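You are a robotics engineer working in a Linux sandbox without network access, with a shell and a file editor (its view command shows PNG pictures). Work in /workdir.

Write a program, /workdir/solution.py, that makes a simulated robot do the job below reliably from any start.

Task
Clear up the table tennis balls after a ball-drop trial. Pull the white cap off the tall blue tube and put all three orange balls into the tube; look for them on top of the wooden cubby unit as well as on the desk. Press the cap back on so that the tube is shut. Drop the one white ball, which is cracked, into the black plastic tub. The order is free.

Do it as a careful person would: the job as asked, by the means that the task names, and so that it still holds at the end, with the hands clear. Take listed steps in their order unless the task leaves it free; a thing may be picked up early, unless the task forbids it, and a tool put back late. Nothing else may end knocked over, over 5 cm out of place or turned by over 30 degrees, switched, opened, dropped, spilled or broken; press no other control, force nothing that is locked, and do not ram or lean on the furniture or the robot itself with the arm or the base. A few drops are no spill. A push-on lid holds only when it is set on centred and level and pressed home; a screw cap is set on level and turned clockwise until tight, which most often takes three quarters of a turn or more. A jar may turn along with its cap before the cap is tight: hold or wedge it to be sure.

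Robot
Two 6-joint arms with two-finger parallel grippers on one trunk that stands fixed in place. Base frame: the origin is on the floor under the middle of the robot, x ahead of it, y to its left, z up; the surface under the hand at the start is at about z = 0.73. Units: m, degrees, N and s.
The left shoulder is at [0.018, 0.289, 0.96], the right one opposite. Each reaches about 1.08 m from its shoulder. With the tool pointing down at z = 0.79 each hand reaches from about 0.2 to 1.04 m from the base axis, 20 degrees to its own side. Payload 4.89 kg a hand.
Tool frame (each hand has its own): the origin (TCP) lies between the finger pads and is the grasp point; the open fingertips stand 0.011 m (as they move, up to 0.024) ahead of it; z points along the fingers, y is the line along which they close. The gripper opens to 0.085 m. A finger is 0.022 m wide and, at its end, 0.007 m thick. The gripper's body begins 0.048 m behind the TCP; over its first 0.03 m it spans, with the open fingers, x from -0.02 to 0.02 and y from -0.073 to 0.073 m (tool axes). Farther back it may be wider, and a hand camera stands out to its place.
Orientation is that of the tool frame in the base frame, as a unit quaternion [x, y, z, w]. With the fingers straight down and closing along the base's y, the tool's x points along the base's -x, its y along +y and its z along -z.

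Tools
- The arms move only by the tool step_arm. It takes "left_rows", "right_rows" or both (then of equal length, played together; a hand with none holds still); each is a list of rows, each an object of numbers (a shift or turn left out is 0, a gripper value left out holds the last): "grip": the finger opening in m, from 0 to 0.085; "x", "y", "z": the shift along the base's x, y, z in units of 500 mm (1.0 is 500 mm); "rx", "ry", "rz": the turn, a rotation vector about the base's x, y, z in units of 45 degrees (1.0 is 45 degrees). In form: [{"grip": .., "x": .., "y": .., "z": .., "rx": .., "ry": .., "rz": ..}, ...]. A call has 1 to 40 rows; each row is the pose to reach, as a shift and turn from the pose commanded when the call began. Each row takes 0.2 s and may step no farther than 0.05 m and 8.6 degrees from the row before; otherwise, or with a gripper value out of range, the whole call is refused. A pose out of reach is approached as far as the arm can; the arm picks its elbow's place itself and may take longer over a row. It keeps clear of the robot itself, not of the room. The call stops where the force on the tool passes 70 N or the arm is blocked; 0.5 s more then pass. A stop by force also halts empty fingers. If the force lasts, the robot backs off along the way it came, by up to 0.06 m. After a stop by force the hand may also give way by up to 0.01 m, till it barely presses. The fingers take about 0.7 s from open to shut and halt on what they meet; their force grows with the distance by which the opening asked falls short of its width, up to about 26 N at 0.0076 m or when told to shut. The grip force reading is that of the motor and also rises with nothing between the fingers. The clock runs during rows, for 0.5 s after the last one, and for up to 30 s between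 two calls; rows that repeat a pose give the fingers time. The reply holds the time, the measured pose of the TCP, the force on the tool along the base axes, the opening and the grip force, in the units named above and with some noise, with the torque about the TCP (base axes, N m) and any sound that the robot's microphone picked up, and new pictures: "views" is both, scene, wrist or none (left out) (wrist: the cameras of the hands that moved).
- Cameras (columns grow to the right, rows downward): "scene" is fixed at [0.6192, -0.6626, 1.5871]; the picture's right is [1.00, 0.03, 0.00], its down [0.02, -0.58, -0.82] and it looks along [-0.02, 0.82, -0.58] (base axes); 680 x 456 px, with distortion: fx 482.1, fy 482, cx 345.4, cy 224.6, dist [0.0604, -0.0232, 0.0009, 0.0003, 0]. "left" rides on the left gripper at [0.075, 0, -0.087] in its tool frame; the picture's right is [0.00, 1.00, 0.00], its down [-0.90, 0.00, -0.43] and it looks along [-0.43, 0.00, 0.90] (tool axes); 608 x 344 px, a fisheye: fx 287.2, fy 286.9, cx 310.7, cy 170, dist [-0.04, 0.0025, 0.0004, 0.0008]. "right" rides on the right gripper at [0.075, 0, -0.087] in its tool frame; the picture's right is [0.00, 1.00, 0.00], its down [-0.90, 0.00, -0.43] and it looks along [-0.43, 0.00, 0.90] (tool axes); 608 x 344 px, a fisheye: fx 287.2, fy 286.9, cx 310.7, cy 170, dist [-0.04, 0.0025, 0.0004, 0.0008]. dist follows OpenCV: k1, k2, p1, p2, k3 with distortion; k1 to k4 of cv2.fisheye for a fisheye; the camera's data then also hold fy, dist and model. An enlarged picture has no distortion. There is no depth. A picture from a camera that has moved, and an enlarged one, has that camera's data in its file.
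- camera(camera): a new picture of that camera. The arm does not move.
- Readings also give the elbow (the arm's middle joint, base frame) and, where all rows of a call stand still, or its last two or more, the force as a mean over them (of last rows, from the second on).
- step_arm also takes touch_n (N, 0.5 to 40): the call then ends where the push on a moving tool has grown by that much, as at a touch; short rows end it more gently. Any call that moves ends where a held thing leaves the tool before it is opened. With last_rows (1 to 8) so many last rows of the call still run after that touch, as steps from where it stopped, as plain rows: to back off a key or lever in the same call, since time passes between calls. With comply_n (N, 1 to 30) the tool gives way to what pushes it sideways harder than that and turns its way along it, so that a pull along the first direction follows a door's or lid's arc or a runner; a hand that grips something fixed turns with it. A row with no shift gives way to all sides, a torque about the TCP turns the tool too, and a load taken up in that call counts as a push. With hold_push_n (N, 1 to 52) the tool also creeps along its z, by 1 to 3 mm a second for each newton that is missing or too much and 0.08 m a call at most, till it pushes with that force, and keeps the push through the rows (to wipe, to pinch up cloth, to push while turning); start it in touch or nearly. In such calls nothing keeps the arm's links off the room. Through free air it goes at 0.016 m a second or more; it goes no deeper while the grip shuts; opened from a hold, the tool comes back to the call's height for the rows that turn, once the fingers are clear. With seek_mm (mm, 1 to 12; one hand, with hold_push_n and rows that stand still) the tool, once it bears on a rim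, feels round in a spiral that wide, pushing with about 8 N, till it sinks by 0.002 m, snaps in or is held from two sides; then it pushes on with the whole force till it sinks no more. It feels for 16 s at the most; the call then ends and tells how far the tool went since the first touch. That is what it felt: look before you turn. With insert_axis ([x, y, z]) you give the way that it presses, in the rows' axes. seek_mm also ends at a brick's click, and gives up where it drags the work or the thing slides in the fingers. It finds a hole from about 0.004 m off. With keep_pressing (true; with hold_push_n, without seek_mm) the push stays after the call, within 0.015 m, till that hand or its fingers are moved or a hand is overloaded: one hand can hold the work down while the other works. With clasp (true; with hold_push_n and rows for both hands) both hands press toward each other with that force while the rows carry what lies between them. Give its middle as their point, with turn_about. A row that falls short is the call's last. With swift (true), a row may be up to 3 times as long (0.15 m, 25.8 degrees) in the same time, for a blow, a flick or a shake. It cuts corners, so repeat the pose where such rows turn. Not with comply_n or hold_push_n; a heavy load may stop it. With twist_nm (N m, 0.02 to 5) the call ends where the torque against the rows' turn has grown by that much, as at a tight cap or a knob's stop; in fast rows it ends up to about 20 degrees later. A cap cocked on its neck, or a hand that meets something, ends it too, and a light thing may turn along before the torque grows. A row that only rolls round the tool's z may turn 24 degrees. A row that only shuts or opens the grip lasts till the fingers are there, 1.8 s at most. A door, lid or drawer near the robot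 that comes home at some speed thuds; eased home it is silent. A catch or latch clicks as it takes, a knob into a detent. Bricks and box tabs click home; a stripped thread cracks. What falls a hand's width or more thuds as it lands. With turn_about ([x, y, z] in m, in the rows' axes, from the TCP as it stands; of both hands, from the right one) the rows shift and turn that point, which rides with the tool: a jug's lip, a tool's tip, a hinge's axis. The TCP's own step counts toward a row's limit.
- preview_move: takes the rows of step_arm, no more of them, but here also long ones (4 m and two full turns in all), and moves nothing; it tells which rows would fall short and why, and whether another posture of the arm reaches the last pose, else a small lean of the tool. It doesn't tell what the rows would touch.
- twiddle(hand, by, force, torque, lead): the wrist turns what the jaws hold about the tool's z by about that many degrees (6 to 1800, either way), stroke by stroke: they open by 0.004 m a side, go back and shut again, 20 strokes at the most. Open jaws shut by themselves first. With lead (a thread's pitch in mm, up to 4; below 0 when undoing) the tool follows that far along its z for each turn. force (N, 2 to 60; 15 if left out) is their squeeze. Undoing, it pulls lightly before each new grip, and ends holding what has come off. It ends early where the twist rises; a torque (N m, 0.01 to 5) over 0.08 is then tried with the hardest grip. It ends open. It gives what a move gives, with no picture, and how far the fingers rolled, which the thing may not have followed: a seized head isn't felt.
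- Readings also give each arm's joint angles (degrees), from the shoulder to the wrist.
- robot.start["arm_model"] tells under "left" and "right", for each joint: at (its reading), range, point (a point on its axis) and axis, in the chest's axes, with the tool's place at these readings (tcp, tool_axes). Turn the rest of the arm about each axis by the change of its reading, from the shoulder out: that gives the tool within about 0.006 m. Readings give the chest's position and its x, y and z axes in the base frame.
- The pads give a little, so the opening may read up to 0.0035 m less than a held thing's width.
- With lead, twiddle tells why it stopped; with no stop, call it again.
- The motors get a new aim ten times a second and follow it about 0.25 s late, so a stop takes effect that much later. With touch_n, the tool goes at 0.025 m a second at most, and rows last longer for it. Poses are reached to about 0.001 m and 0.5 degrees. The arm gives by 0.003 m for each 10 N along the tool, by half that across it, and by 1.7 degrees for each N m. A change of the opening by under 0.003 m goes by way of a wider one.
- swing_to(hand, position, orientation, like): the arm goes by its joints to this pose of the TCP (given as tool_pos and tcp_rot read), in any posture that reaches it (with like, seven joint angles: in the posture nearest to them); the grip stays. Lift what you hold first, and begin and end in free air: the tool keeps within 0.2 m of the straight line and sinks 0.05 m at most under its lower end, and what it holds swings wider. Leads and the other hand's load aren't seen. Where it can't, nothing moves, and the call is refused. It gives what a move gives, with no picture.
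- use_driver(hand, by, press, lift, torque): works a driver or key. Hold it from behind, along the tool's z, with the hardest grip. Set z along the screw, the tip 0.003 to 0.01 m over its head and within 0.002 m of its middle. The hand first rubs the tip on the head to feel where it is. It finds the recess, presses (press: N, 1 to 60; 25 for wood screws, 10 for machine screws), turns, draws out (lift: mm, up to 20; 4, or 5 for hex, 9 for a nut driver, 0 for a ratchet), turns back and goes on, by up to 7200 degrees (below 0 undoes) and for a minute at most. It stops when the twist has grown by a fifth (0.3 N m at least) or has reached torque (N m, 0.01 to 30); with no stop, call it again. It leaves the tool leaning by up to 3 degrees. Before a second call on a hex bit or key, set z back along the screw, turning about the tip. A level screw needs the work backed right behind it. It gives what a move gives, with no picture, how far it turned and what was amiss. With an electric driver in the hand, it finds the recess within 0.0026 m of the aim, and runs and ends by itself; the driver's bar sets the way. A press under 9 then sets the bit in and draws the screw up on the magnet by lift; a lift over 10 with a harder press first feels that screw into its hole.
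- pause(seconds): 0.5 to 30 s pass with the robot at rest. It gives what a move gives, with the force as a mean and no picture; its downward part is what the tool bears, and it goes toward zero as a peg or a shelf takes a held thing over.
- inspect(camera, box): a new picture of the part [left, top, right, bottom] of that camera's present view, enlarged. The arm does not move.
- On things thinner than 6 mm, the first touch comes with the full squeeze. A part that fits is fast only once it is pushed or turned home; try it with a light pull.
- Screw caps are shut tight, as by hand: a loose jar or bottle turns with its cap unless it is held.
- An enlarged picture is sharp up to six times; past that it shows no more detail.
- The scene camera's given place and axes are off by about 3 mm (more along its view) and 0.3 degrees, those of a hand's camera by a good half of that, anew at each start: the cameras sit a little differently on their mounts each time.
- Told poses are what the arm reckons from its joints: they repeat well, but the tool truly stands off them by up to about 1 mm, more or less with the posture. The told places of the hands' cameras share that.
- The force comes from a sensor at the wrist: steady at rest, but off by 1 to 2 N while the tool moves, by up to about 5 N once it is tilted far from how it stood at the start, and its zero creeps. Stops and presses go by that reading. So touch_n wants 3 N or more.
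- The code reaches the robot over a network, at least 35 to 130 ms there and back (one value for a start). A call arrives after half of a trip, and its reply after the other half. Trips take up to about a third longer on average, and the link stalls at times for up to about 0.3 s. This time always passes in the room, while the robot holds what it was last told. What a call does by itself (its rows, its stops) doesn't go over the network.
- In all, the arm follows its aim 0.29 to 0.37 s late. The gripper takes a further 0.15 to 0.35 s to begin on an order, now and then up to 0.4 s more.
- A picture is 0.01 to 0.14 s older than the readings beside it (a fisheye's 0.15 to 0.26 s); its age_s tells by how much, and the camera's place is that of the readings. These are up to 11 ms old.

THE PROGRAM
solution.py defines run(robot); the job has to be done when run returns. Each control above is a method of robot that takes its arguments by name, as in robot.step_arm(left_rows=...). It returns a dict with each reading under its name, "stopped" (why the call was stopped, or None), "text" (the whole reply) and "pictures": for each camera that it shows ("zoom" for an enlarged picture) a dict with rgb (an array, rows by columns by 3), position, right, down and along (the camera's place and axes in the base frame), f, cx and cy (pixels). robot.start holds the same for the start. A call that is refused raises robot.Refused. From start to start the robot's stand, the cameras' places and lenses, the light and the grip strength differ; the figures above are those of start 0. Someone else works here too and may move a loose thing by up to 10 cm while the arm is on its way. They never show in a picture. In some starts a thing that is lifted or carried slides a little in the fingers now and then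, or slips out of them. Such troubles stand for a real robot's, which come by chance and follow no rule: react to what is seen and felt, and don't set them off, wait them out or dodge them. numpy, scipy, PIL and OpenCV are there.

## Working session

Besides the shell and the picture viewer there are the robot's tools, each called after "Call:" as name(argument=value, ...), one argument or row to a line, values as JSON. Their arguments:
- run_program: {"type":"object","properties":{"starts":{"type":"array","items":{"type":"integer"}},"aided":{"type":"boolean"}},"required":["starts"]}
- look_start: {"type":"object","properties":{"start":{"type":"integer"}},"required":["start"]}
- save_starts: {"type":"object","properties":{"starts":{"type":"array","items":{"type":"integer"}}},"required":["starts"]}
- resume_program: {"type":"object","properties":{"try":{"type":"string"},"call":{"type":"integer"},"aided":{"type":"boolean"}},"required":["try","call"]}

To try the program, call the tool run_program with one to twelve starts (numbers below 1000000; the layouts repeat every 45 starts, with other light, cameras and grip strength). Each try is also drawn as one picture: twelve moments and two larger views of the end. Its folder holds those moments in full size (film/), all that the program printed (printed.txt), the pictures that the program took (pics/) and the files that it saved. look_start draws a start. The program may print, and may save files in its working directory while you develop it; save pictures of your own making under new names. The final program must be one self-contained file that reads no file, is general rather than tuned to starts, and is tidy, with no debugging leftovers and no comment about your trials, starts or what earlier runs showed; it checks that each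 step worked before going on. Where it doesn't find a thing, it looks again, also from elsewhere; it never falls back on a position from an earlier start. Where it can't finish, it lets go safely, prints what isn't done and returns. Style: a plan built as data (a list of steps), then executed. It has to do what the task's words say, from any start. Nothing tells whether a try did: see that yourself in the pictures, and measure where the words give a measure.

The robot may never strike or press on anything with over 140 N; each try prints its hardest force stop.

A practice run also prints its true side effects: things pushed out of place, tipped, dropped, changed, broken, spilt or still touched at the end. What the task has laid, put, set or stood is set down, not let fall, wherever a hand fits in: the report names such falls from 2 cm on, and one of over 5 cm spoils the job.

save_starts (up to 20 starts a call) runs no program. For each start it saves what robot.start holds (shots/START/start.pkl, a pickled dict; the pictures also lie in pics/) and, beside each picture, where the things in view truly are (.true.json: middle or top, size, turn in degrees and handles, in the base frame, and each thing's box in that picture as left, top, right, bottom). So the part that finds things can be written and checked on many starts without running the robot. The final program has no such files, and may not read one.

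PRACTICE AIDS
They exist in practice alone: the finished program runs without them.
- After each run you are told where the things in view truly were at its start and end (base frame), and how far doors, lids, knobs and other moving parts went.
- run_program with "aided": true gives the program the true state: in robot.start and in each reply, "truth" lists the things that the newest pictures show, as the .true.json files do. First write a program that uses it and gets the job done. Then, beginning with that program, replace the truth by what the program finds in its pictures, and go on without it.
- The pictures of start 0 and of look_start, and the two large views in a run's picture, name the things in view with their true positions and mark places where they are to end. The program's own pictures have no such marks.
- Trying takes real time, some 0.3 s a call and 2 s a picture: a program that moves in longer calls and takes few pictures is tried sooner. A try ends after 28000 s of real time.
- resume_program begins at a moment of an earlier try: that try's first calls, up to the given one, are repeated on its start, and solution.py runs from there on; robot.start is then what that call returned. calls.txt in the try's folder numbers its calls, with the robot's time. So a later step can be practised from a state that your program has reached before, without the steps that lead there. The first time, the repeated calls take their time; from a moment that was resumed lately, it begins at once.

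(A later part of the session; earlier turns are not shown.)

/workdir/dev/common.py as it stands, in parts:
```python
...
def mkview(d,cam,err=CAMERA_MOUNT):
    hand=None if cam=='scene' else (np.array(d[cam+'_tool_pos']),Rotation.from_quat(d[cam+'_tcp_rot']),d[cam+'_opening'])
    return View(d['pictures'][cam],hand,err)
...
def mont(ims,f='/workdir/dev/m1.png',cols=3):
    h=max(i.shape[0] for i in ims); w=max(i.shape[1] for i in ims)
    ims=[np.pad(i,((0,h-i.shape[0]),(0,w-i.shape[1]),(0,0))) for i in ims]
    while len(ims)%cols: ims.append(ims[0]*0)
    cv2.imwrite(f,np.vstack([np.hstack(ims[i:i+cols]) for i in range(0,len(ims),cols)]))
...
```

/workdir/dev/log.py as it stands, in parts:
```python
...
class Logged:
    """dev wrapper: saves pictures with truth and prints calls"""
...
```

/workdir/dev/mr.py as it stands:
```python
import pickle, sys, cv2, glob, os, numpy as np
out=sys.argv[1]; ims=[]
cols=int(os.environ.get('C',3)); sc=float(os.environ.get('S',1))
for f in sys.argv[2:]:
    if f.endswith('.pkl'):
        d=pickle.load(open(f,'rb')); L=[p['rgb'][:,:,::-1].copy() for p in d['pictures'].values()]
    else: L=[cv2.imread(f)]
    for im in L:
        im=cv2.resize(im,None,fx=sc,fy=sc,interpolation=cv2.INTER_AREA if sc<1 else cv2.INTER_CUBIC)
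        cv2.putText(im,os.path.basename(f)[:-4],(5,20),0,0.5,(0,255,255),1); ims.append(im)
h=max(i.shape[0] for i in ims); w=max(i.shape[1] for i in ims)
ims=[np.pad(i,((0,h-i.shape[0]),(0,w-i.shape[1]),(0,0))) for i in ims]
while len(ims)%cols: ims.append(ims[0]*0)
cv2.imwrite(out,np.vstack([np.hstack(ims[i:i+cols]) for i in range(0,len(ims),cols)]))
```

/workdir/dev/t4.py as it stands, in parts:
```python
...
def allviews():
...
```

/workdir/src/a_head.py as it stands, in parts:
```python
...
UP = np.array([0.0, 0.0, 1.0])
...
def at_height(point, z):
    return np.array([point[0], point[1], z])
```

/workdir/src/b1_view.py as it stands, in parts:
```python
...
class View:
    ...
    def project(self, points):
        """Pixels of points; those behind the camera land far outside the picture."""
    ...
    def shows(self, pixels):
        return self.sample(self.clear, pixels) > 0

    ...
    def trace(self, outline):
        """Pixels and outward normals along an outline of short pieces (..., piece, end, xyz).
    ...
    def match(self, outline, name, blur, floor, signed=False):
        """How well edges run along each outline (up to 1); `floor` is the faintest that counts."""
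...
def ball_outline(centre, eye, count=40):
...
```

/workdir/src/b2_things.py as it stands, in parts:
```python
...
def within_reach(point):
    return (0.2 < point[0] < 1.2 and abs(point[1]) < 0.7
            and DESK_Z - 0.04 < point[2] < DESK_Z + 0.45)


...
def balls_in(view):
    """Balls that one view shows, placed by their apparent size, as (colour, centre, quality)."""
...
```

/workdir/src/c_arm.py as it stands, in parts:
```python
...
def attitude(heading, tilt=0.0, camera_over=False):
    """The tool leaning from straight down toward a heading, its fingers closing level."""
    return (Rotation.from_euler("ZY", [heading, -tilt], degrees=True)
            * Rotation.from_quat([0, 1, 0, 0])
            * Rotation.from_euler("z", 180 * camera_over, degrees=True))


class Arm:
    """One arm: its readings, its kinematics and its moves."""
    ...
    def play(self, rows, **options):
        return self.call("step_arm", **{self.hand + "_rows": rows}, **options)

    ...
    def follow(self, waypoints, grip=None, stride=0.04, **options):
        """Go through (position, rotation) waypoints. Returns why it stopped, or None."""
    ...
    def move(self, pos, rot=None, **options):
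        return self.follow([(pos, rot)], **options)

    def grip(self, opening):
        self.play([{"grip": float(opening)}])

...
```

View /workdir/dev/m1.png

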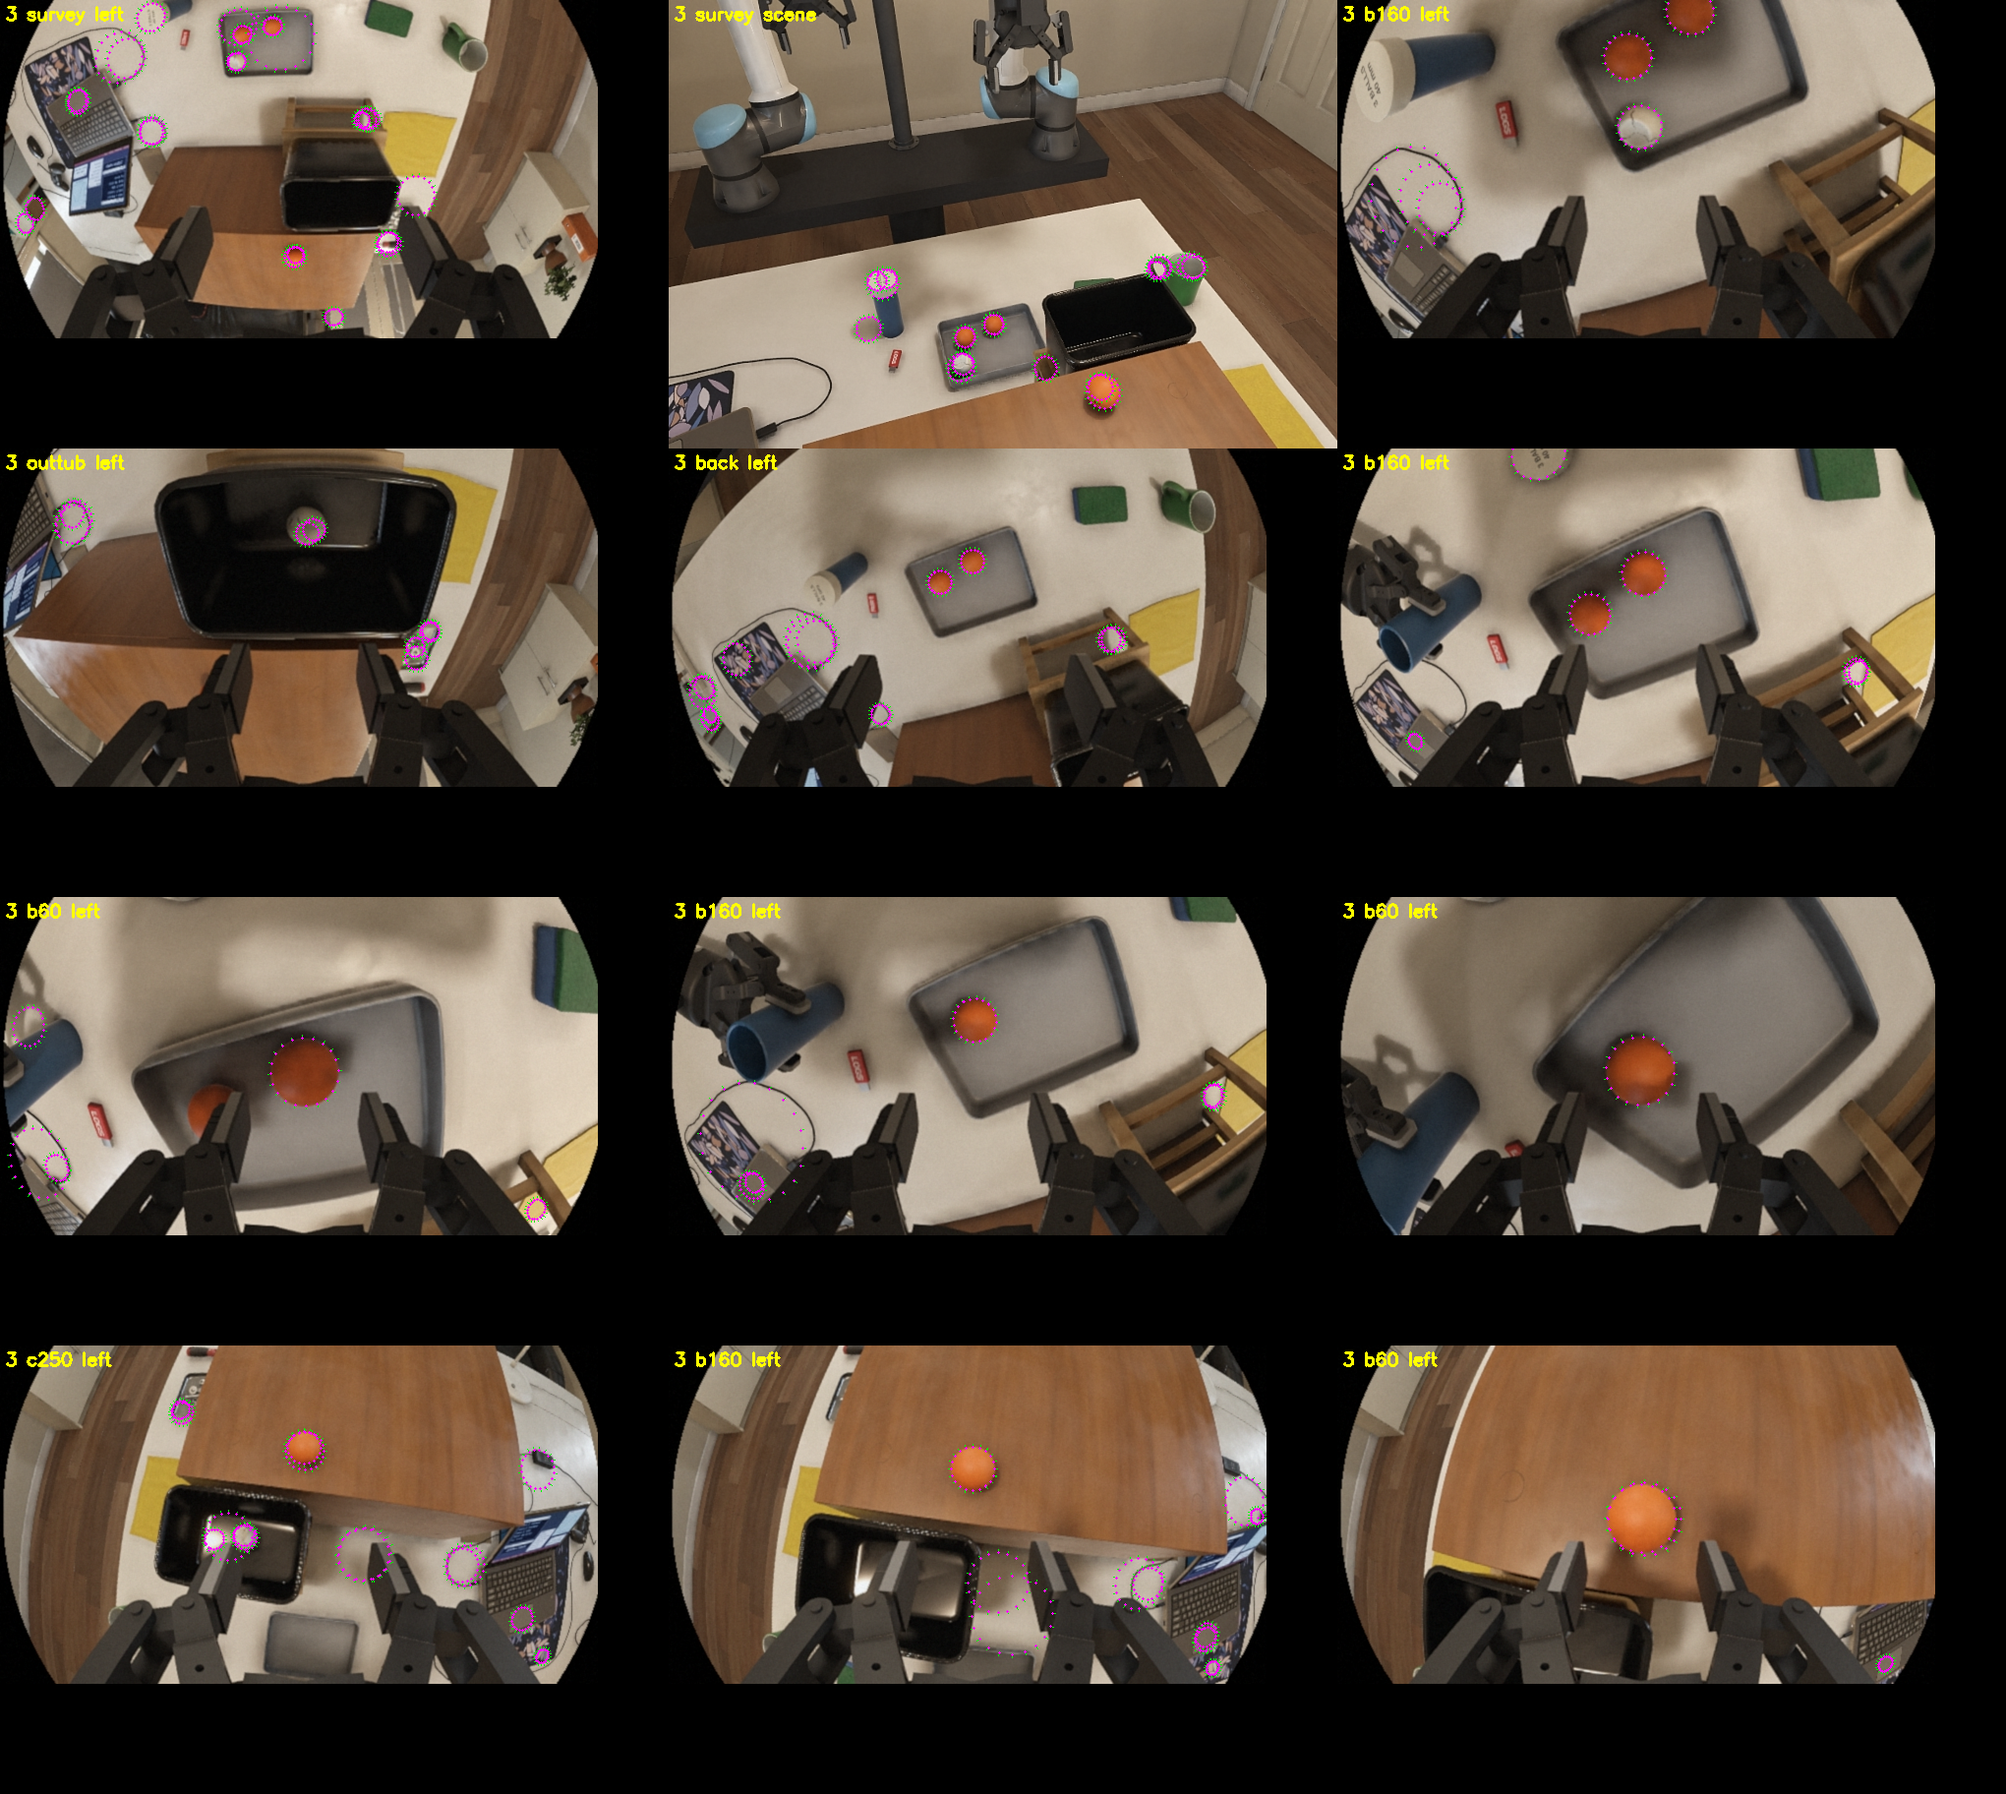

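```bash
cd /workdir && cat > dev/t6.py <<'EOF'
exec(open('/workdir/dev/t4.py').read().split("if __name__")[0])
import collections
def feats(v,c,col):
    o=ball_outline(c,v.origin); p,n=v.trace(o); r=np.linalg.norm(p-p.mean(0),axis=1).mean()
    name='orange' if col=='orange' else 'light'
    return [r,v.match(o,name,0.5,0.01,True),v.match(o,name,0.5,0.01,False),v.match(o,name,0.5,0.004,True)]
TAGS=sys.argv[1].split(',')
S=collections.defaultdict(list)
for s,tag,cam,d,T in allviews():
    if tag not in TAGS or (tag=='start' and s%5): continue
    v=mkview(d,cam); B=[b for b in balls_in(v) if within_reach(b[1])]
    for b in B:
        tp=[t for t in T if t['name']==('table tennis ball' if b[0]=='orange' else 'cracked ball') and np.linalg.norm(v.project(np.array(t['centre']))-v.project(b[1]))<12]
        kind='fp'
        if tp:
            c=np.array(tp[0]['centre']); k=np.linalg.norm(c-v.origin)/np.linalg.norm(b[1]-v.origin); kind='tp' if abs(k-1)<.1 else 'off'
            if c[2]>1: kind+='H'
        f=feats(v,b[1],b[0]); S[b[0],kind,f[0]>15].append([b[2]]+f)
for k,a in sorted(S.items()):
    a=np.array(a); print(k,len(a)); print(np.percentile(a,[0,10,50] if k[1][:2]=='tp' else [50,90,100],axis=0))
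EOF
python3 dev/t6.py start,survey,b160,b60,back,c250,outtub 2>&1 | grep -v Warn
```

```text
  centre = view.origin + rays[0] * BALL_R / np.sin(np.arccos(rays[1:] @ rays[0]).mean())
('orange', 'fp', np.False_) 51
[[ 0.6  10.06  0.54  0.44  0.61]
 [ 0.76 11.71  0.67  0.53  0.73]
 [ 0.9  14.47  0.73  0.67  0.8 ]]
('orange', 'fp', np.True_) 15
[[ 0.56 19.8   0.39  0.37  0.49]
 [ 0.69 26.06  0.5   0.43  0.6 ]
 [ 0.76 30.55  0.51  0.45  0.64]]
('orange', 'off', np.False_) 27
[[ 0.69  9.88  0.88  0.85  0.95]
 [ 0.79 13.02  0.95  0.93  0.98]
 [ 0.8  14.08  0.97  0.96  0.99]]
('orange', 'off', np.True_) 3
[[ 0.56 19.82  0.33  0.4   0.36]
 [ 0.59 24.    0.6   0.59  0.65]
 [ 0.59 25.04  0.66  0.63  0.72]]
('orange', 'offH', np.False_) 51
[[ 0.67 11.67 -0.    0.44 -0.04]
 [ 0.8  13.2   0.58  0.55  0.66]
 [ 0.93 14.51  0.95  0.92  0.96]]
('orange', 'offH', np.True_) 13
[[ 0.62 19.23  0.37  0.38  0.5 ]
 [ 0.72 20.19  0.48  0.46  0.63]
 [ 0.73 25.51  0.67  0.63  0.84]]
('orange', 'tp', np.False_) 141
[[0.65 6.98 0.87 0.85 0.87]
 [0.9  7.64 0.98 0.96 0.99]
 [1.   9.19 0.99 0.99 1.  ]]
('orange', 'tp', np.True_) 125
[[ 0.52 20.29  0.56  0.55  0.69]
 [ 0.97 20.68  0.98  0.98  0.99]
 [ 1.   23.03  0.99  0.99  1.  ]]
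('orange', 'tpH', np.False_) 33
[[ 0.54  9.72  0.28  0.39  0.25]
 [ 0.82  9.77  0.38  0.55  0.38]
 [ 0.89 10.75  0.75  0.72  0.82]]
('orange', 'tpH', np.True_) 44
[[ 0.52 15.03  0.38  0.42  0.35]
 [ 0.79 16.41  0.5   0.62  0.53]
 [ 1.   22.18  0.86  0.85  0.96]]
('white', 'fp', np.False_) 785
[[ 0.74 10.92  0.34  0.57  0.37]
 [ 0.88 13.18  0.78  0.7   0.83]
 [ 1.   15.    0.88  0.9   0.93]]
('white', 'fp', np.True_) 338
[[ 0.59 21.33  0.25  0.53  0.27]
 [ 0.77 43.5   0.69  0.65  0.76]
 [ 0.97 69.09  0.97  0.96  0.98]]
('white', 'off', np.False_) 76
[[ 0.72 11.05  0.08  0.61  0.07]
 [ 0.81 12.68  0.71  0.81  0.72]
 [ 0.88 14.91  0.94  0.89  0.95]]
('white', 'off', np.True_) 9
[[ 0.62 18.52  0.12  0.63  0.08]
 [ 0.65 30.55  0.83  0.76  0.87]
 [ 0.7  30.98  0.89  0.83  0.93]]
('white', 'tp', np.False_) 57
[[ 0.57  6.89 -0.28  0.26 -0.28]
 [ 0.85  7.77  0.85  0.74  0.85]
 [ 0.97  9.09  0.97  0.94  0.97]]
('white', 'tp', np.True_) 39
[[ 0.6  16.04  0.11  0.58  0.1 ]
 [ 0.9  19.46  0.96  0.92  0.96]
 [ 0.95 22.03  0.97  0.95  0.98]]
```

```bash
cd /workdir && cat > dev/t7.py <<'EOF'
exec(open('/workdir/dev/t4.py').read().split("if __name__")[0])
import collections
S=collections.defaultdict(list); ims=[]
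for s,tag,cam,d,T in allviews():
    if tag not in('start','survey','b160','b60','c250','high'): continue
    v=None
    for t in T:
        c=np.array(t['centre'])
        if t['name']=='table tennis ball' and c[2]>1:
            v=mkview(d,cam); p,n=v.trace(ball_outline(c,v.origin))
            if v.shows(p).mean()<.9: continue
            r,g,b=cv2.split(v.map('colour')); v._maps.update(f1=r-g,f2=r-b,f3=r-0.5*(g+b),f4=r-0.7*g,f5=r-.6*g-.2*b,f6=r)
            row=[]
            for f in('f1','f2','f3','f4','f5','f6'):
                c2,q=fit([v],ball_outline,c,[(f,3,.01),(f,2,.01)],slack=.05)
                row+=[v.match(ball_outline(c2,v.origin),f,.5,.005,True),100*(np.linalg.norm(c2-v.origin)/np.linalg.norm(c-v.origin)-1)]
            S[tag,cam].append(row)
            m=p.mean(0).astype(int); R=int(np.linalg.norm(p-m,axis=1).mean()*2)
            if tag in('start','survey') and len(ims)<60:
                im=cv2.getRectSubPix(v.rgb[:,:,::-1].astype(np.uint8),(2*R,2*R),tuple(map(float,m))); ims.append(cv2.resize(im,(120,120),interpolation=cv2.INTER_CUBIC))
for k,a in sorted(S.items()):
    a=np.array(a); print(k,len(a)); print(np.percentile(a,[0,50,100],axis=0))
mont(ims,cols=12)
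EOF
python3 dev/t7.py
```

```text
('b160', 'left') 9
[[ 0.94 -1.49  0.98 -0.88  0.97 -1.12  0.98 -0.82  0.98 -0.91  0.98 -0.42]
 [ 0.99 -0.08  0.99  0.64  0.99  0.34  0.99  0.43  0.99  0.49  0.99  0.78]
 [ 0.99  2.25  0.99  2.94  0.99  2.79  0.99  2.44  0.99  2.65  0.99  2.62]]
('b60', 'left') 9
[[ 0.98 -1.58  0.99 -1.43  0.99 -1.49  0.99 -1.54  0.99 -1.51  0.98 -1.54]
 [ 0.99  0.43  0.99  0.9   0.99  0.68  0.99  0.62  0.99  0.6   0.99  0.46]
 [ 0.99  3.31  1.    3.74  0.99  3.55  0.99  3.33  0.99  3.44  0.99  3.29]]
('c250', 'left') 9
[[ 0.96 -1.16  0.98 -0.17  0.98 -0.63  0.98 -0.22  0.98 -0.23  0.98  0.18]
 [ 0.98  0.16  0.99  1.    0.99  0.72  0.99  0.61  0.99  0.76  0.98  1.03]
 [ 0.99  2.14  0.99  2.82  0.99  2.42  0.99  2.2   0.99  2.25  0.99  2.76]]
('high', 'right') 9
[[  0.92   3.02   0.68   0.34   0.77   1.18   0.35 -11.13   0.52  -9.81  -0.25 -11.96]
 [  0.97   3.83   0.89   2.28   0.94   3.14   0.7   -8.48   0.77  -6.36   0.14  -8.7 ]
 [  0.98   7.67   0.95   7.1    0.97   7.95   0.81   9.88   0.85   8.32   0.22  -1.15]]
('start', 'scene') 45
[[-0.21 -2.5  -0.33 -0.91 -0.27 -1.67 -0.27 -0.65 -0.26 -0.55  0.27 -2.1 ]
 [ 0.97  1.83  0.96  2.79  0.97  2.36  0.95  1.59  0.96  1.87  0.84  0.89]
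 [ 0.99  5.36  1.    5.99  1.    7.07  0.99  6.57  0.99  5.51  0.99  9.73]]
('survey', 'left') 9
[[ 0.71  0.81  0.63  1.19  0.57 -1.74  0.82  0.58  0.74  0.52  0.45 -0.59]
 [ 0.95  2.86  0.91  3.69  0.93  2.86  0.93  2.37  0.93  2.19  0.74  1.66]
 [ 0.97  9.82  0.95 11.7   0.96  5.18  0.95  4.3   0.95  4.46  0.82  3.8 ]]
('survey', 'scene') 9
[[ 0.94 -1.34  0.93 -0.06  0.94 -0.39  0.88 -0.43  0.91 -0.28  0.42 -1.61]
 [ 0.97  1.01  0.97  1.78  0.97  1.37  0.96  1.31  0.97  1.53  0.81  0.4 ]
 [ 0.99  4.5   0.99  5.53  0.99  5.3   0.99  7.04  0.99  5.65  0.98  3.04]]
```

View /workdir/dev/m1.png

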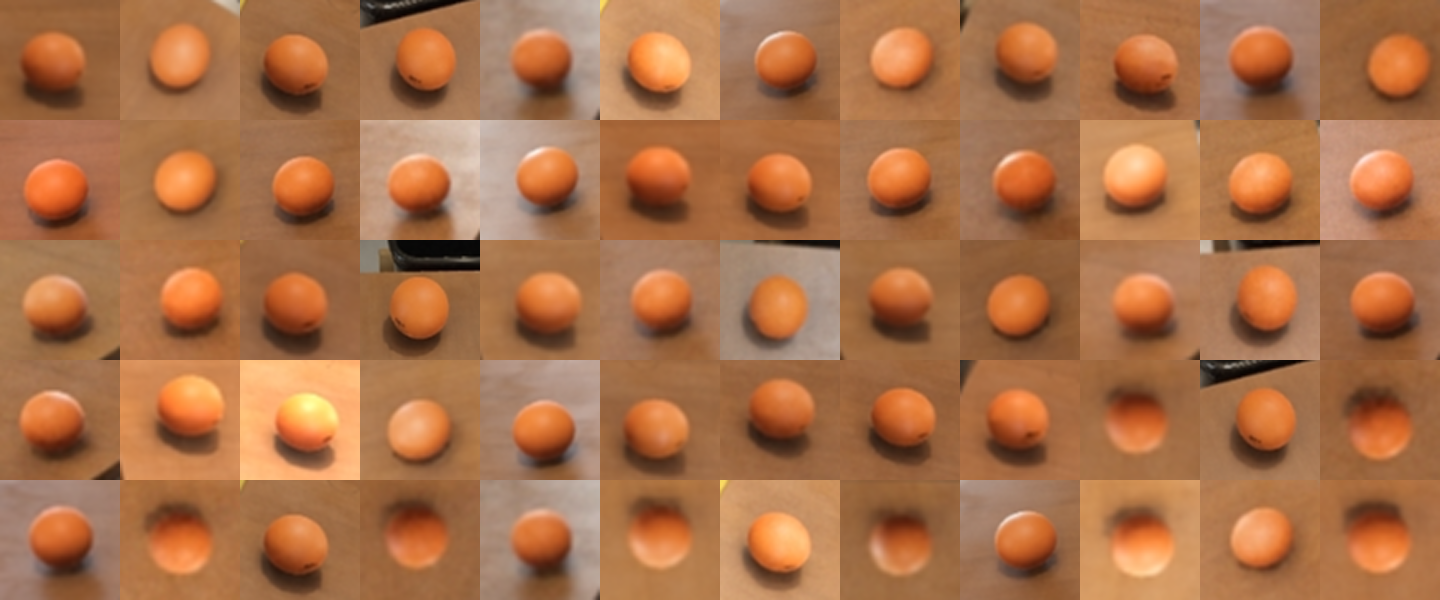

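```bash
cd /workdir && cat > dev/e5.py <<'EOF'
def run(robot):
    robot=Logged(robot); rd=dict(robot.start); L=Arm(robot,'left',rd); Rr=Arm(robot,'right',rd)
    A=lambda *a: np.array(a,float)
    def look(c,tag,settle=True):
        robot.tag=tag
        if c=='left' and settle: L.play([{}])
        robot.camera(camera=c)
    def pos(name,near=None):
        c=[np.array(t['centre']) for t in robot.truth if t['name']==name]
        return c[0] if near is None else min(c,key=lambda p:np.linalg.norm(p-near))
    def pick(name,ball,h):
        rot=attitude(-25)
        L.move(ball+0.16*UP,rot,grip=0.048); look('left','b160'); ball=pos(name,ball); rot=attitude(h)
        L.move(ball+0.06*UP,rot); look('left','b60'); ball=pos(name,ball)
        L.move(ball+0.04*UP,rot); L.move(ball+0.012*UP,rot,stride=0.005,touch_n=4)
        L.grip(0.025); look('left','bheld'); L.move(L.pos+0.06*UP,stride=0.02)
    def put(p):
        L.follow([(at_height(L.pos,0.86),None),(at_height(p,0.86),attitude(0)),(at_height(p,0.78),attitude(0))])
        L.move(at_height(p,0.75),stride=0.003,touch_n=3); L.grip(0.05); L.move(at_height(p,0.85))
    def survey(tag):
        for i,(p,r) in enumerate([([0.55,0.10,1.15],attitude(0,5)),([0.68,0.12,1.30],attitude(0,25)),([0.5,0.35,1.2],attitude(-25,15)),([0.62,-0.1,1.2],attitude(-10,10))]):
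            L.move(p,r,grip=0.085); look('left',tag+str(i))
        look('scene',tag)
    white=pos('cracked ball'); tube=pos('ball tube')
    survey('sv')
    L.move([0.55,0.05,1.1],attitude(0))
    pick('cracked ball',white,-55)
    p=A(tube[0]-0.02,tube[1]+0.30,0); put(p); look('left','put')
    o=min([np.array(t['centre']) for t in robot.truth if t['name']=='table tennis ball'],key=lambda b:b[0])
    pick('table tennis ball',o,-15); put(A(tube[0]-0.06,tube[1]+0.13,0))
    L.move([0.5,0.1,1.1]); survey('dk'); L.move([0.55,0.05,1.1],attitude(0)); look('left','mid')
    white=pos('cracked ball'); pick('cracked ball',white,30)
    L.move([0.5,0.1,1.1],attitude(0)); tub=A(tube[0]+0.317,tube[1]+0.332,0)
    L.move([tub[0]-0.08,tub[1],1.18],attitude(0,15)); look('left','neartub')
    L.move([tub[0],tub[1],1.14],attitude(0,15)); look('left','overtub')
    L.move([tub[0]+0.01,tub[1],1.06],attitude(0,0)); look('left','lowtub')
    L.move([tub[0]+0.01,tub[1],0.968],stride=0.01,touch_n=4); L.grip(0.05)
    L.follow([([tub[0]+0.01,tub[1],1.06],None),([tub[0],tub[1],1.14],attitude(0,15))],grip=0.05); look('left','outtub')
EOF
cat src/a_head.py src/c_arm.py dev/log.py dev/e5.py > solution.py && python3 -c "import ast;ast.parse(open('solution.py').read())"
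```

```text
(no output)
```

Call:
run_program(
  starts=[11,12,13,14,15,16,17,18],
  aided=true,
)

```text
start 11: the program ran to its end; ended at 110 s after 92 calls; force stops 0; side effects: none; picture: runs/009_start11/film.png
truly, at the start (base frame, m): ball tube middle [0.5, -0.12, 0.797], turned 180.0 degrees; table tennis ball middle [0.942, 0.13, 1.046], turned 44.0 degrees; table tennis ball middle [0.57, 0.085, 0.754], turned -15.0 degrees; table tennis ball middle [0.585, 0.02, 0.754], turned 179.0 degrees; cracked ball middle [0.646, 0.003, 0.751], turned -83.0 degrees; plastic tub middle [0.817, 0.212, 0.956], turned 180.0 degrees; ball tube cap middle [0.5, -0.12, 0.868], turned 180.0 degrees
truly, at the end (base frame, m): ball tube middle [0.5, -0.12, 0.797], turned 180.0 degrees; table tennis ball middle [0.942, 0.13, 1.046], turned 44.0 degrees; table tennis ball middle [0.441, 0.01, 0.75], turned 0.0 degrees; table tennis ball middle [0.585, 0.02, 0.754], turned 179.0 degrees; cracked ball middle [0.832, 0.216, 0.908], turned -62.0 degrees; plastic tub middle [0.817, 0.212, 0.956], turned 180.0 degrees; wooden riser middle [0.817, 0.212, 0.809], turned 180.0 degrees; dusting brush middle [0.935, 0.255, 0.846], turned 180.0 degrees; brush pot middle [0.942, 0.255, 0.798], turned 180.0 degrees; glue gun middle [1.008, 0.23, 0.839], turned -108.0 degrees; ball tube cap middle [0.5, -0.12, 0.868], turned 180.0 degrees; wooden cubby unit middle [1.096, 0.035, 0.878], turned 180.0 degrees

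start 12: the program ran to its end; ended at 105 s after 92 calls; force stops 0; side effects: none; picture: runs/009_start12/film.png
truly, at the start (base frame, m): ball tube middle [0.55, -0.12, 0.797], turned -180.0 degrees; table tennis ball middle [0.992, 0.13, 1.046], turned 44.0 degrees; table tennis ball middle [0.62, 0.085, 0.754], turned -15.0 degrees; table tennis ball middle [0.635, 0.02, 0.754], turned 179.0 degrees; cracked ball middle [0.696, 0.003, 0.751], turned -83.0 degrees; plastic tub middle [0.867, 0.212, 0.956], turned -180.0 degrees; ball tube cap middle [0.55, -0.12, 0.868], turned -180.0 degrees
truly, at the end (base frame, m): ball tube middle [0.55, -0.12, 0.797], turned -180.0 degrees; table tennis ball middle [0.992, 0.13, 1.046], turned 44.0 degrees; table tennis ball middle [0.491, 0.01, 0.75], turned 0.0 degrees; table tennis ball middle [0.635, 0.02, 0.754], turned 179.0 degrees; cracked ball middle [0.88, 0.217, 0.908], turned -62.0 degrees; plastic tub middle [0.867, 0.212, 0.956], turned 180.0 degrees; wooden riser middle [0.867, 0.212, 0.809], turned 180.0 degrees; dusting brush middle [0.985, 0.255, 0.846], turned -180.0 degrees; glue gun trigger middle [1.053, 0.214, 0.845], slid to -0.0 (shut 0.0, open 0.007); brush pot middle [0.992, 0.255, 0.798], turned -180.0 degrees; glue gun middle [1.058, 0.231, 0.839], turned -108.0 degrees; ball tube cap middle [0.55, -0.12, 0.868], turned -180.0 degrees; wooden cubby unit middle [1.146, 0.035, 0.878], turned -180.0 degrees
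truly, parts that move: glue gun trigger slides from 0 (shut) to 7 (open) mm: -0 at the start, -0 to -0 on the way, -0 at the end

start 13: the program ran to its end; ended at 109 s after 92 calls; force stops 0; side effects: none; picture: runs/009_start13/film.png
truly, at the start (base frame, m): ball tube middle [0.5, -0.07, 0.797], turned -180.0 degrees; table tennis ball middle [0.942, 0.18, 1.046], turned 44.0 degrees; table tennis ball middle [0.57, 0.135, 0.754], turned -15.0 degrees; table tennis ball middle [0.585, 0.07, 0.754], turned 179.0 degrees; cracked ball middle [0.646, 0.053, 0.751], turned -83.0 degrees; plastic tub middle [0.817, 0.262, 0.956], turned -180.0 degrees; ball tube cap middle [0.5, -0.07, 0.868], turned -180.0 degrees
truly, at the end (base frame, m): ball tube middle [0.5, -0.07, 0.797], turned -180.0 degrees; table tennis ball middle [0.942, 0.18, 1.046], turned 44.0 degrees; table tennis ball middle [0.439, 0.06, 0.75], turned 0.0 degrees; table tennis ball middle [0.585, 0.07, 0.754], turned 179.0 degrees; cracked ball middle [0.83, 0.266, 0.908], turned -61.0 degrees; plastic tub middle [0.817, 0.262, 0.956], turned -180.0 degrees; wooden riser middle [0.817, 0.262, 0.809], turned 180.0 degrees; dusting brush middle [0.935, 0.305, 0.846], turned -180.0 degrees; brush pot middle [0.942, 0.305, 0.798], turned -180.0 degrees; glue gun middle [1.008, 0.281, 0.839], turned -108.0 degrees; glue gun power button middle [1.013, 0.321, 0.779], slid to -0.0 (shut 0.0, open 0.002); ball tube cap middle [0.5, -0.07, 0.868], turned -180.0 degrees; wooden cubby unit middle [1.096, 0.085, 0.878], turned -180.0 degrees
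truly, parts that move: glue gun power button slides from 0 (shut) to 2 (open) mm: -0 at the start, -0 to -0 on the way, -0 at the end

start 14: the program ran to its end; ended at 105 s after 92 calls; force stops 0; side effects: none; picture: runs/009_start14/film.png
truly, at the start (base frame, m): ball tube middle [0.5, -0.12, 0.797], turned -180.0 degrees; table tennis ball middle [0.942, 0.13, 1.046], turned 44.0 degrees; table tennis ball middle [0.57, 0.085, 0.754], turned -15.0 degrees; table tennis ball middle [0.585, 0.02, 0.754], turned 179.0 degrees; cracked ball middle [0.646, 0.003, 0.751], turned -83.0 degrees; plastic tub middle [0.817, 0.212, 0.956], turned -180.0 degrees; ball tube cap middle [0.5, -0.12, 0.868], turned -180.0 degrees
truly, at the end (base frame, m): ball tube middle [0.5, -0.12, 0.797], turned -180.0 degrees; table tennis ball middle [0.942, 0.13, 1.046], turned 44.0 degrees; table tennis ball middle [0.44, 0.01, 0.75], turned -1.0 degrees; table tennis ball middle [0.585, 0.02, 0.754], turned 179.0 degrees; cracked ball middle [0.829, 0.211, 0.908], turned -57.0 degrees; plastic tub middle [0.817, 0.212, 0.956], turned -180.0 degrees; wooden riser middle [0.817, 0.212, 0.809], turned -180.0 degrees; dusting brush middle [0.935, 0.255, 0.846], turned -180.0 degrees; glue gun trigger middle [1.003, 0.214, 0.845], slid to -0.0 (shut 0.0, open 0.007); brush pot middle [0.942, 0.255, 0.798], turned -180.0 degrees; glue gun middle [1.008, 0.231, 0.839], turned -108.0 degrees; ball tube cap middle [0.5, -0.12, 0.868], turned -180.0 degrees; wooden cubby unit middle [1.096, 0.035, 0.878], turned -180.0 degrees
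truly, parts that move: glue gun trigger slides from 0 (shut) to 7 (open) mm: -0 at the start, -0 to -0 on the way, -0 at the end

start 15: the program ran to its end; ended at 107 s after 92 calls; force stops 0; side effects: none; picture: runs/009_start15/film.png
truly, at the start (base frame, m): ball tube middle [0.55, -0.12, 0.797], turned -180.0 degrees; table tennis ball middle [0.992, 0.13, 1.046], turned 44.0 degrees; table tennis ball middle [0.62, 0.085, 0.754], turned -15.0 degrees; table tennis ball middle [0.635, 0.02, 0.754], turned 179.0 degrees; cracked ball middle [0.696, 0.003, 0.751], turned -83.0 degrees; plastic tub middle [0.867, 0.212, 0.956], turned -180.0 degrees
truly, at the end (base frame, m): ball tube middle [0.55, -0.12, 0.797], turned -180.0 degrees; table tennis ball middle [0.992, 0.13, 1.046], turned 44.0 degrees; table tennis ball middle [0.489, 0.01, 0.75], turned 0.0 degrees; table tennis ball middle [0.635, 0.02, 0.754], turned 179.0 degrees; cracked ball middle [0.886, 0.21, 0.908], turned -72.0 degrees; plastic tub middle [0.867, 0.212, 0.956], turned -180.0 degrees; wooden riser middle [0.867, 0.212, 0.809], turned -180.0 degrees; dusting brush middle [0.985, 0.255, 0.846], turned -180.0 degrees; glue gun trigger middle [1.053, 0.214, 0.845], slid to -0.0 (shut 0.0, open 0.007); brush pot middle [0.992, 0.255, 0.798], turned -180.0 degrees; glue gun middle [1.058, 0.231, 0.839], turned -108.0 degrees; glue gun power button middle [1.063, 0.271, 0.779], slid to -0.0 (shut 0.0, open 0.002); wooden cubby unit middle [1.146, 0.035, 0.878], turned -180.0 degrees
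truly, parts that move: glue gun trigger slides from 0 (shut) to 7 (open) mm: -0 at the start, -0 to -0 on the way, -0 at the end; glue gun power button slides from 0 (shut) to 2 (open) mm: -0 at the start, -0 to -0 on the way, -0 at the end

start 16: the program ran to its end; ended at 102 s after 92 calls; force stops 0; side effects: none; picture: runs/009_start16/film.png
truly, at the start (base frame, m): ball tube middle [0.5, -0.07, 0.797], turned 180.0 degrees; table tennis ball middle [0.942, 0.18, 1.046], turned 44.0 degrees; table tennis ball middle [0.57, 0.135, 0.754], turned -15.0 degrees; table tennis ball middle [0.585, 0.07, 0.754], turned 179.0 degrees; cracked ball middle [0.646, 0.053, 0.751], turned -83.0 degrees; plastic tub middle [0.817, 0.262, 0.956], turned 180.0 degrees
truly, at the end (base frame, m): ball tube middle [0.5, -0.07, 0.797], turned 180.0 degrees; table tennis ball middle [0.942, 0.18, 1.046], turned 44.0 degrees; table tennis ball middle [0.44, 0.06, 0.75], turned 0.0 degrees; table tennis ball middle [0.585, 0.07, 0.754], turned 179.0 degrees; cracked ball middle [0.827, 0.267, 0.909], turned -59.0 degrees; plastic tub middle [0.817, 0.262, 0.956], turned 180.0 degrees; wooden riser middle [0.817, 0.262, 0.809], turned 180.0 degrees; dusting brush middle [0.935, 0.305, 0.846], turned 180.0 degrees; glue gun trigger middle [1.003, 0.264, 0.845], slid to -0.0 (shut 0.0, open 0.007); glue gun middle [1.008, 0.28, 0.839], turned -108.0 degrees; wooden cubby unit middle [1.096, 0.085, 0.878], turned 180.0 degrees
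truly, parts that move: glue gun trigger slides from 0 (shut) to 7 (open) mm: -0 at the start, -0 to -0 on the way, -0 at the end

start 17: the program ran to its end; ended at 106 s after 92 calls; force stops 0; side effects: none; picture: runs/009_start17/film.png
truly, at the start (base frame, m): ball tube middle [0.5, -0.12, 0.797], turned 180.0 degrees; table tennis ball middle [0.942, 0.13, 1.046], turned 44.0 degrees; table tennis ball middle [0.57, 0.085, 0.754], turned -15.0 degrees; table tennis ball middle [0.585, 0.02, 0.754], turned 179.0 degrees; cracked ball middle [0.646, 0.003, 0.751], turned -83.0 degrees; plastic tub middle [0.817, 0.212, 0.956], turned 180.0 degrees; ball tube cap middle [0.5, -0.12, 0.868], turned 180.0 degrees
truly, at the end (base frame, m): ball tube middle [0.5, -0.12, 0.797], turned 180.0 degrees; table tennis ball middle [0.942, 0.13, 1.046], turned 44.0 degrees; table tennis ball middle [0.44, 0.009, 0.75], turned 0.0 degrees; table tennis ball middle [0.585, 0.02, 0.754], turned 179.0 degrees; cracked ball middle [0.827, 0.217, 0.909], turned -60.0 degrees; plastic tub middle [0.817, 0.212, 0.956], turned 180.0 degrees; wooden riser middle [0.817, 0.212, 0.809], turned 180.0 degrees; ball tube cap middle [0.5, -0.12, 0.868], turned 180.0 degrees; wooden cubby unit middle [1.096, 0.035, 0.878], turned 180.0 degrees

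start 18: the program ran to its end; ended at 102 s after 92 calls; force stops 0; side effects: none; picture: runs/009_start18/film.png
truly, at the start (base frame, m): ball tube middle [0.55, -0.12, 0.797], turned -180.0 degrees; table tennis ball middle [0.992, 0.13, 1.046], turned 44.0 degrees; table tennis ball middle [0.62, 0.085, 0.754], turned -15.0 degrees; table tennis ball middle [0.635, 0.02, 0.754], turned 179.0 degrees; cracked ball middle [0.696, 0.003, 0.751], turned -83.0 degrees; plastic tub middle [0.867, 0.212, 0.956], turned -180.0 degrees
truly, at the end (base frame, m): ball tube middle [0.55, -0.12, 0.797], turned -180.0 degrees; table tennis ball middle [0.992, 0.13, 1.046], turned 44.0 degrees; table tennis ball middle [0.49, 0.009, 0.75], turned 1.0 degrees; table tennis ball middle [0.635, 0.02, 0.754], turned 179.0 degrees; cracked ball middle [0.88, 0.217, 0.908], turned -62.0 degrees; plastic tub middle [0.867, 0.212, 0.956], turned -180.0 degrees; wooden riser middle [0.867, 0.212, 0.809], turned 180.0 degrees; wooden cubby unit middle [1.146, 0.035, 0.878], turned -180.0 degrees
```

```bash
cd /workdir && r=runs/009_start11; ls $r; python3 dev/mr.py dev/m1.png $r/rep_*_sv?_left.pkl $r/rep_*_dk?_left.pkl $(ls $r/rep_*_b160_left.pkl | tail -1) $(ls $r/rep_*_b60_left.pkl | tail -1) $r/rep_*_neartub_left.pkl $r/rep_*_overtub_left.pkl; grep -h STOP runs/009*/log.txt | cut -c1-140 | head -30; grep -h truth runs/009*/log.txt | grep tray | cut -c1-150
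```

```text
calls.txt
film
film.png
log.txt
pics
printed.txt
rep_003_sv0_left.pkl
rep_006_sv1_left.pkl
rep_009_sv2_left.pkl
rep_012_sv3_left.pkl
rep_013_sv_scene.pkl
rep_017_b160_left.pkl
rep_020_b60_left.pkl
rep_025_bheld_left.pkl
rep_032_put_left.pkl
rep_035_b160_left.pkl
rep_038_b60_left.pkl
rep_043_bheld_left.pkl
rep_052_dk0_left.pkl
rep_055_dk1_left.pkl
rep_058_dk2_left.pkl
rep_061_dk3_left.pkl
rep_062_dk_scene.pkl
rep_065_mid_left.pkl
rep_068_b160_left.pkl
rep_071_b60_left.pkl
rep_076_bheld_left.pkl
rep_081_neartub_left.pkl
rep_084_overtub_left.pkl
rep_087_lowtub_left.pkl
rep_092_outtub_left.pkl
solution.py
   #28 bheld step l t34 p[0.4802, 0.1801, 0.7592] F[0.5, 0.2, 0.6] o0.0391 g42 q6 13 STOP stopped in row 9 (left hand): the force on the too
   #46 bheld step l t54 p[0.4408, 0.0097, 0.7619] F[0.2, -0.3, 1.4] o0.0397 g42 q6 33 STOP stopped in row 9 (left hand): the force on the to
   #28 bheld step l t32 p[0.5301, 0.1798, 0.7585] F[0.5, -0.4, 0.8] o0.0392 g36 q6 12 STOP stopped in row 9 (left hand): the force on the to
   #46 bheld step l t52 p[0.4901, 0.0096, 0.7619] F[0.7, 0.0, 1.0] o0.0397 g36 q6 31 STOP stopped in row 8 (left hand): the force on the too
   #28 bheld step l t34 p[0.4804, 0.2303, 0.759] F[0.6, 0.8, 1.3] o0.0392 g38 q6 7 STOP stopped in row 10 (left hand): the force on the tool
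   #46 bheld step l t55 p[0.4396, 0.0597, 0.7626] F[1.1, -0.3, 1.4] o0.0397 g38 q6 29 STOP stopped in row 9 (left hand): the force on the to
   #28 bheld step l t32 p[0.4801, 0.1795, 0.759] F[0.2, -0.1, 0.3] o0.0391 g39 q6 14 STOP stopped in row 10 (left hand): the force on the to
   #46 bheld step l t53 p[0.4401, 0.0105, 0.762] F[-0.3, 0.3, 1.2] o0.0396 g38 q6 33 STOP stopped in row 9 (left hand): the force on the too
   #28 bheld step l t33 p[0.5301, 0.18, 0.7578] F[0.5, 0.2, 0.6] o0.0382 g20 q6 12 STOP stopped in row 11 (left hand): the force on the tool
   #46 bheld step l t54 p[0.4898, 0.0098, 0.7582] F[-0.1, -0.4, 0.7] o0.0398 g20 q6 31 STOP stopped in row 9 (left hand): the force on the t
   #28 bheld step l t32 p[0.4801, 0.2298, 0.7579] F[0.8, -1.1, 1.9] o0.0391 g30 q6 8 STOP stopped in row 10 (left hand): the force on the to
   #46 bheld step l t52 p[0.4403, 0.0595, 0.7626] F[0.2, -1.3, 1.3] o0.0396 g30 q6 28 STOP stopped in row 9 (left hand): the force on the to
   #28 bheld step l t33 p[0.4802, 0.1796, 0.7589] F[0.2, 0.2, 0.3] o0.0392 g30 q6 13 STOP stopped in row 10 (left hand): the force on the to
   #46 bheld step l t53 p[0.4405, 0.0098, 0.7622] F[0.5, -0.3, 1.3] o0.0396 g31 q6 34 STOP stopped in row 9 (left hand): the force on the to
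   #28 bheld step l t32 p[0.5309, 0.1797, 0.7593] F[-0.1, 0.3, 0.7] o0.0392 g40 q6 12 STOP stopped in row 10 (left hand): the force on the t
   #46 bheld step l t51 p[0.4904, 0.0096, 0.7613] F[0.4, -0.2, 1.4] o0.0396 g40 q6 31 STOP stopped in row 9 (left hand): the force on the to
   #3 truth tube=[0.5, -0.12, 0.797] O1=[0.942, 0.13, 1.046] O2=[0.57, 0.085, 0.754] O3=[0.585, 0.02, 0.754] W=[0.646, 0.003, 0.751] tub=[0.817, 0.212
   #3 truth tube=[0.55, -0.12, 0.797] O1=[0.992, 0.13, 1.046] O2=[0.62, 0.085, 0.754] O3=[0.635, 0.02, 0.754] W=[0.696, 0.003, 0.751] tub=[0.867, 0.21
   #3 truth tube=[0.5, -0.07, 0.797] O1=[0.942, 0.18, 1.046] O2=[0.57, 0.135, 0.754] O3=[0.585, 0.07, 0.754] W=[0.646, 0.053, 0.751] tub=[0.817, 0.262
   #3 truth tube=[0.5, -0.12, 0.797] O1=[0.942, 0.13, 1.046] O2=[0.57, 0.085, 0.754] O3=[0.585, 0.02, 0.754] W=[0.646, 0.003, 0.751] tub=[0.817, 0.212
   #3 truth tube=[0.55, -0.12, 0.797] O1=[0.992, 0.13, 1.046] O2=[0.62, 0.085, 0.754] O3=[0.635, 0.02, 0.754] W=[0.696, 0.003, 0.751] tub=[0.867, 0.21
   #3 truth tube=[0.5, -0.07, 0.797] O1=[0.942, 0.18, 1.046] O2=[0.57, 0.135, 0.754] O3=[0.585, 0.07, 0.754] W=[0.646, 0.053, 0.751] tub=[0.817, 0.262
   #3 truth tube=[0.5, -0.12, 0.797] O1=[0.942, 0.13, 1.046] O2=[0.57, 0.085, 0.754] O3=[0.585, 0.02, 0.754] W=[0.646, 0.003, 0.751] tub=[0.817, 0.212
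   #3 truth tube=[0.55, -0.12, 0.797] O1=[0.992, 0.13, 1.046] O2=[0.62, 0.085, 0.754] O3=[0.635, 0.02, 0.754] W=[0.696, 0.003, 0.751] tub=[0.867, 0.21
```

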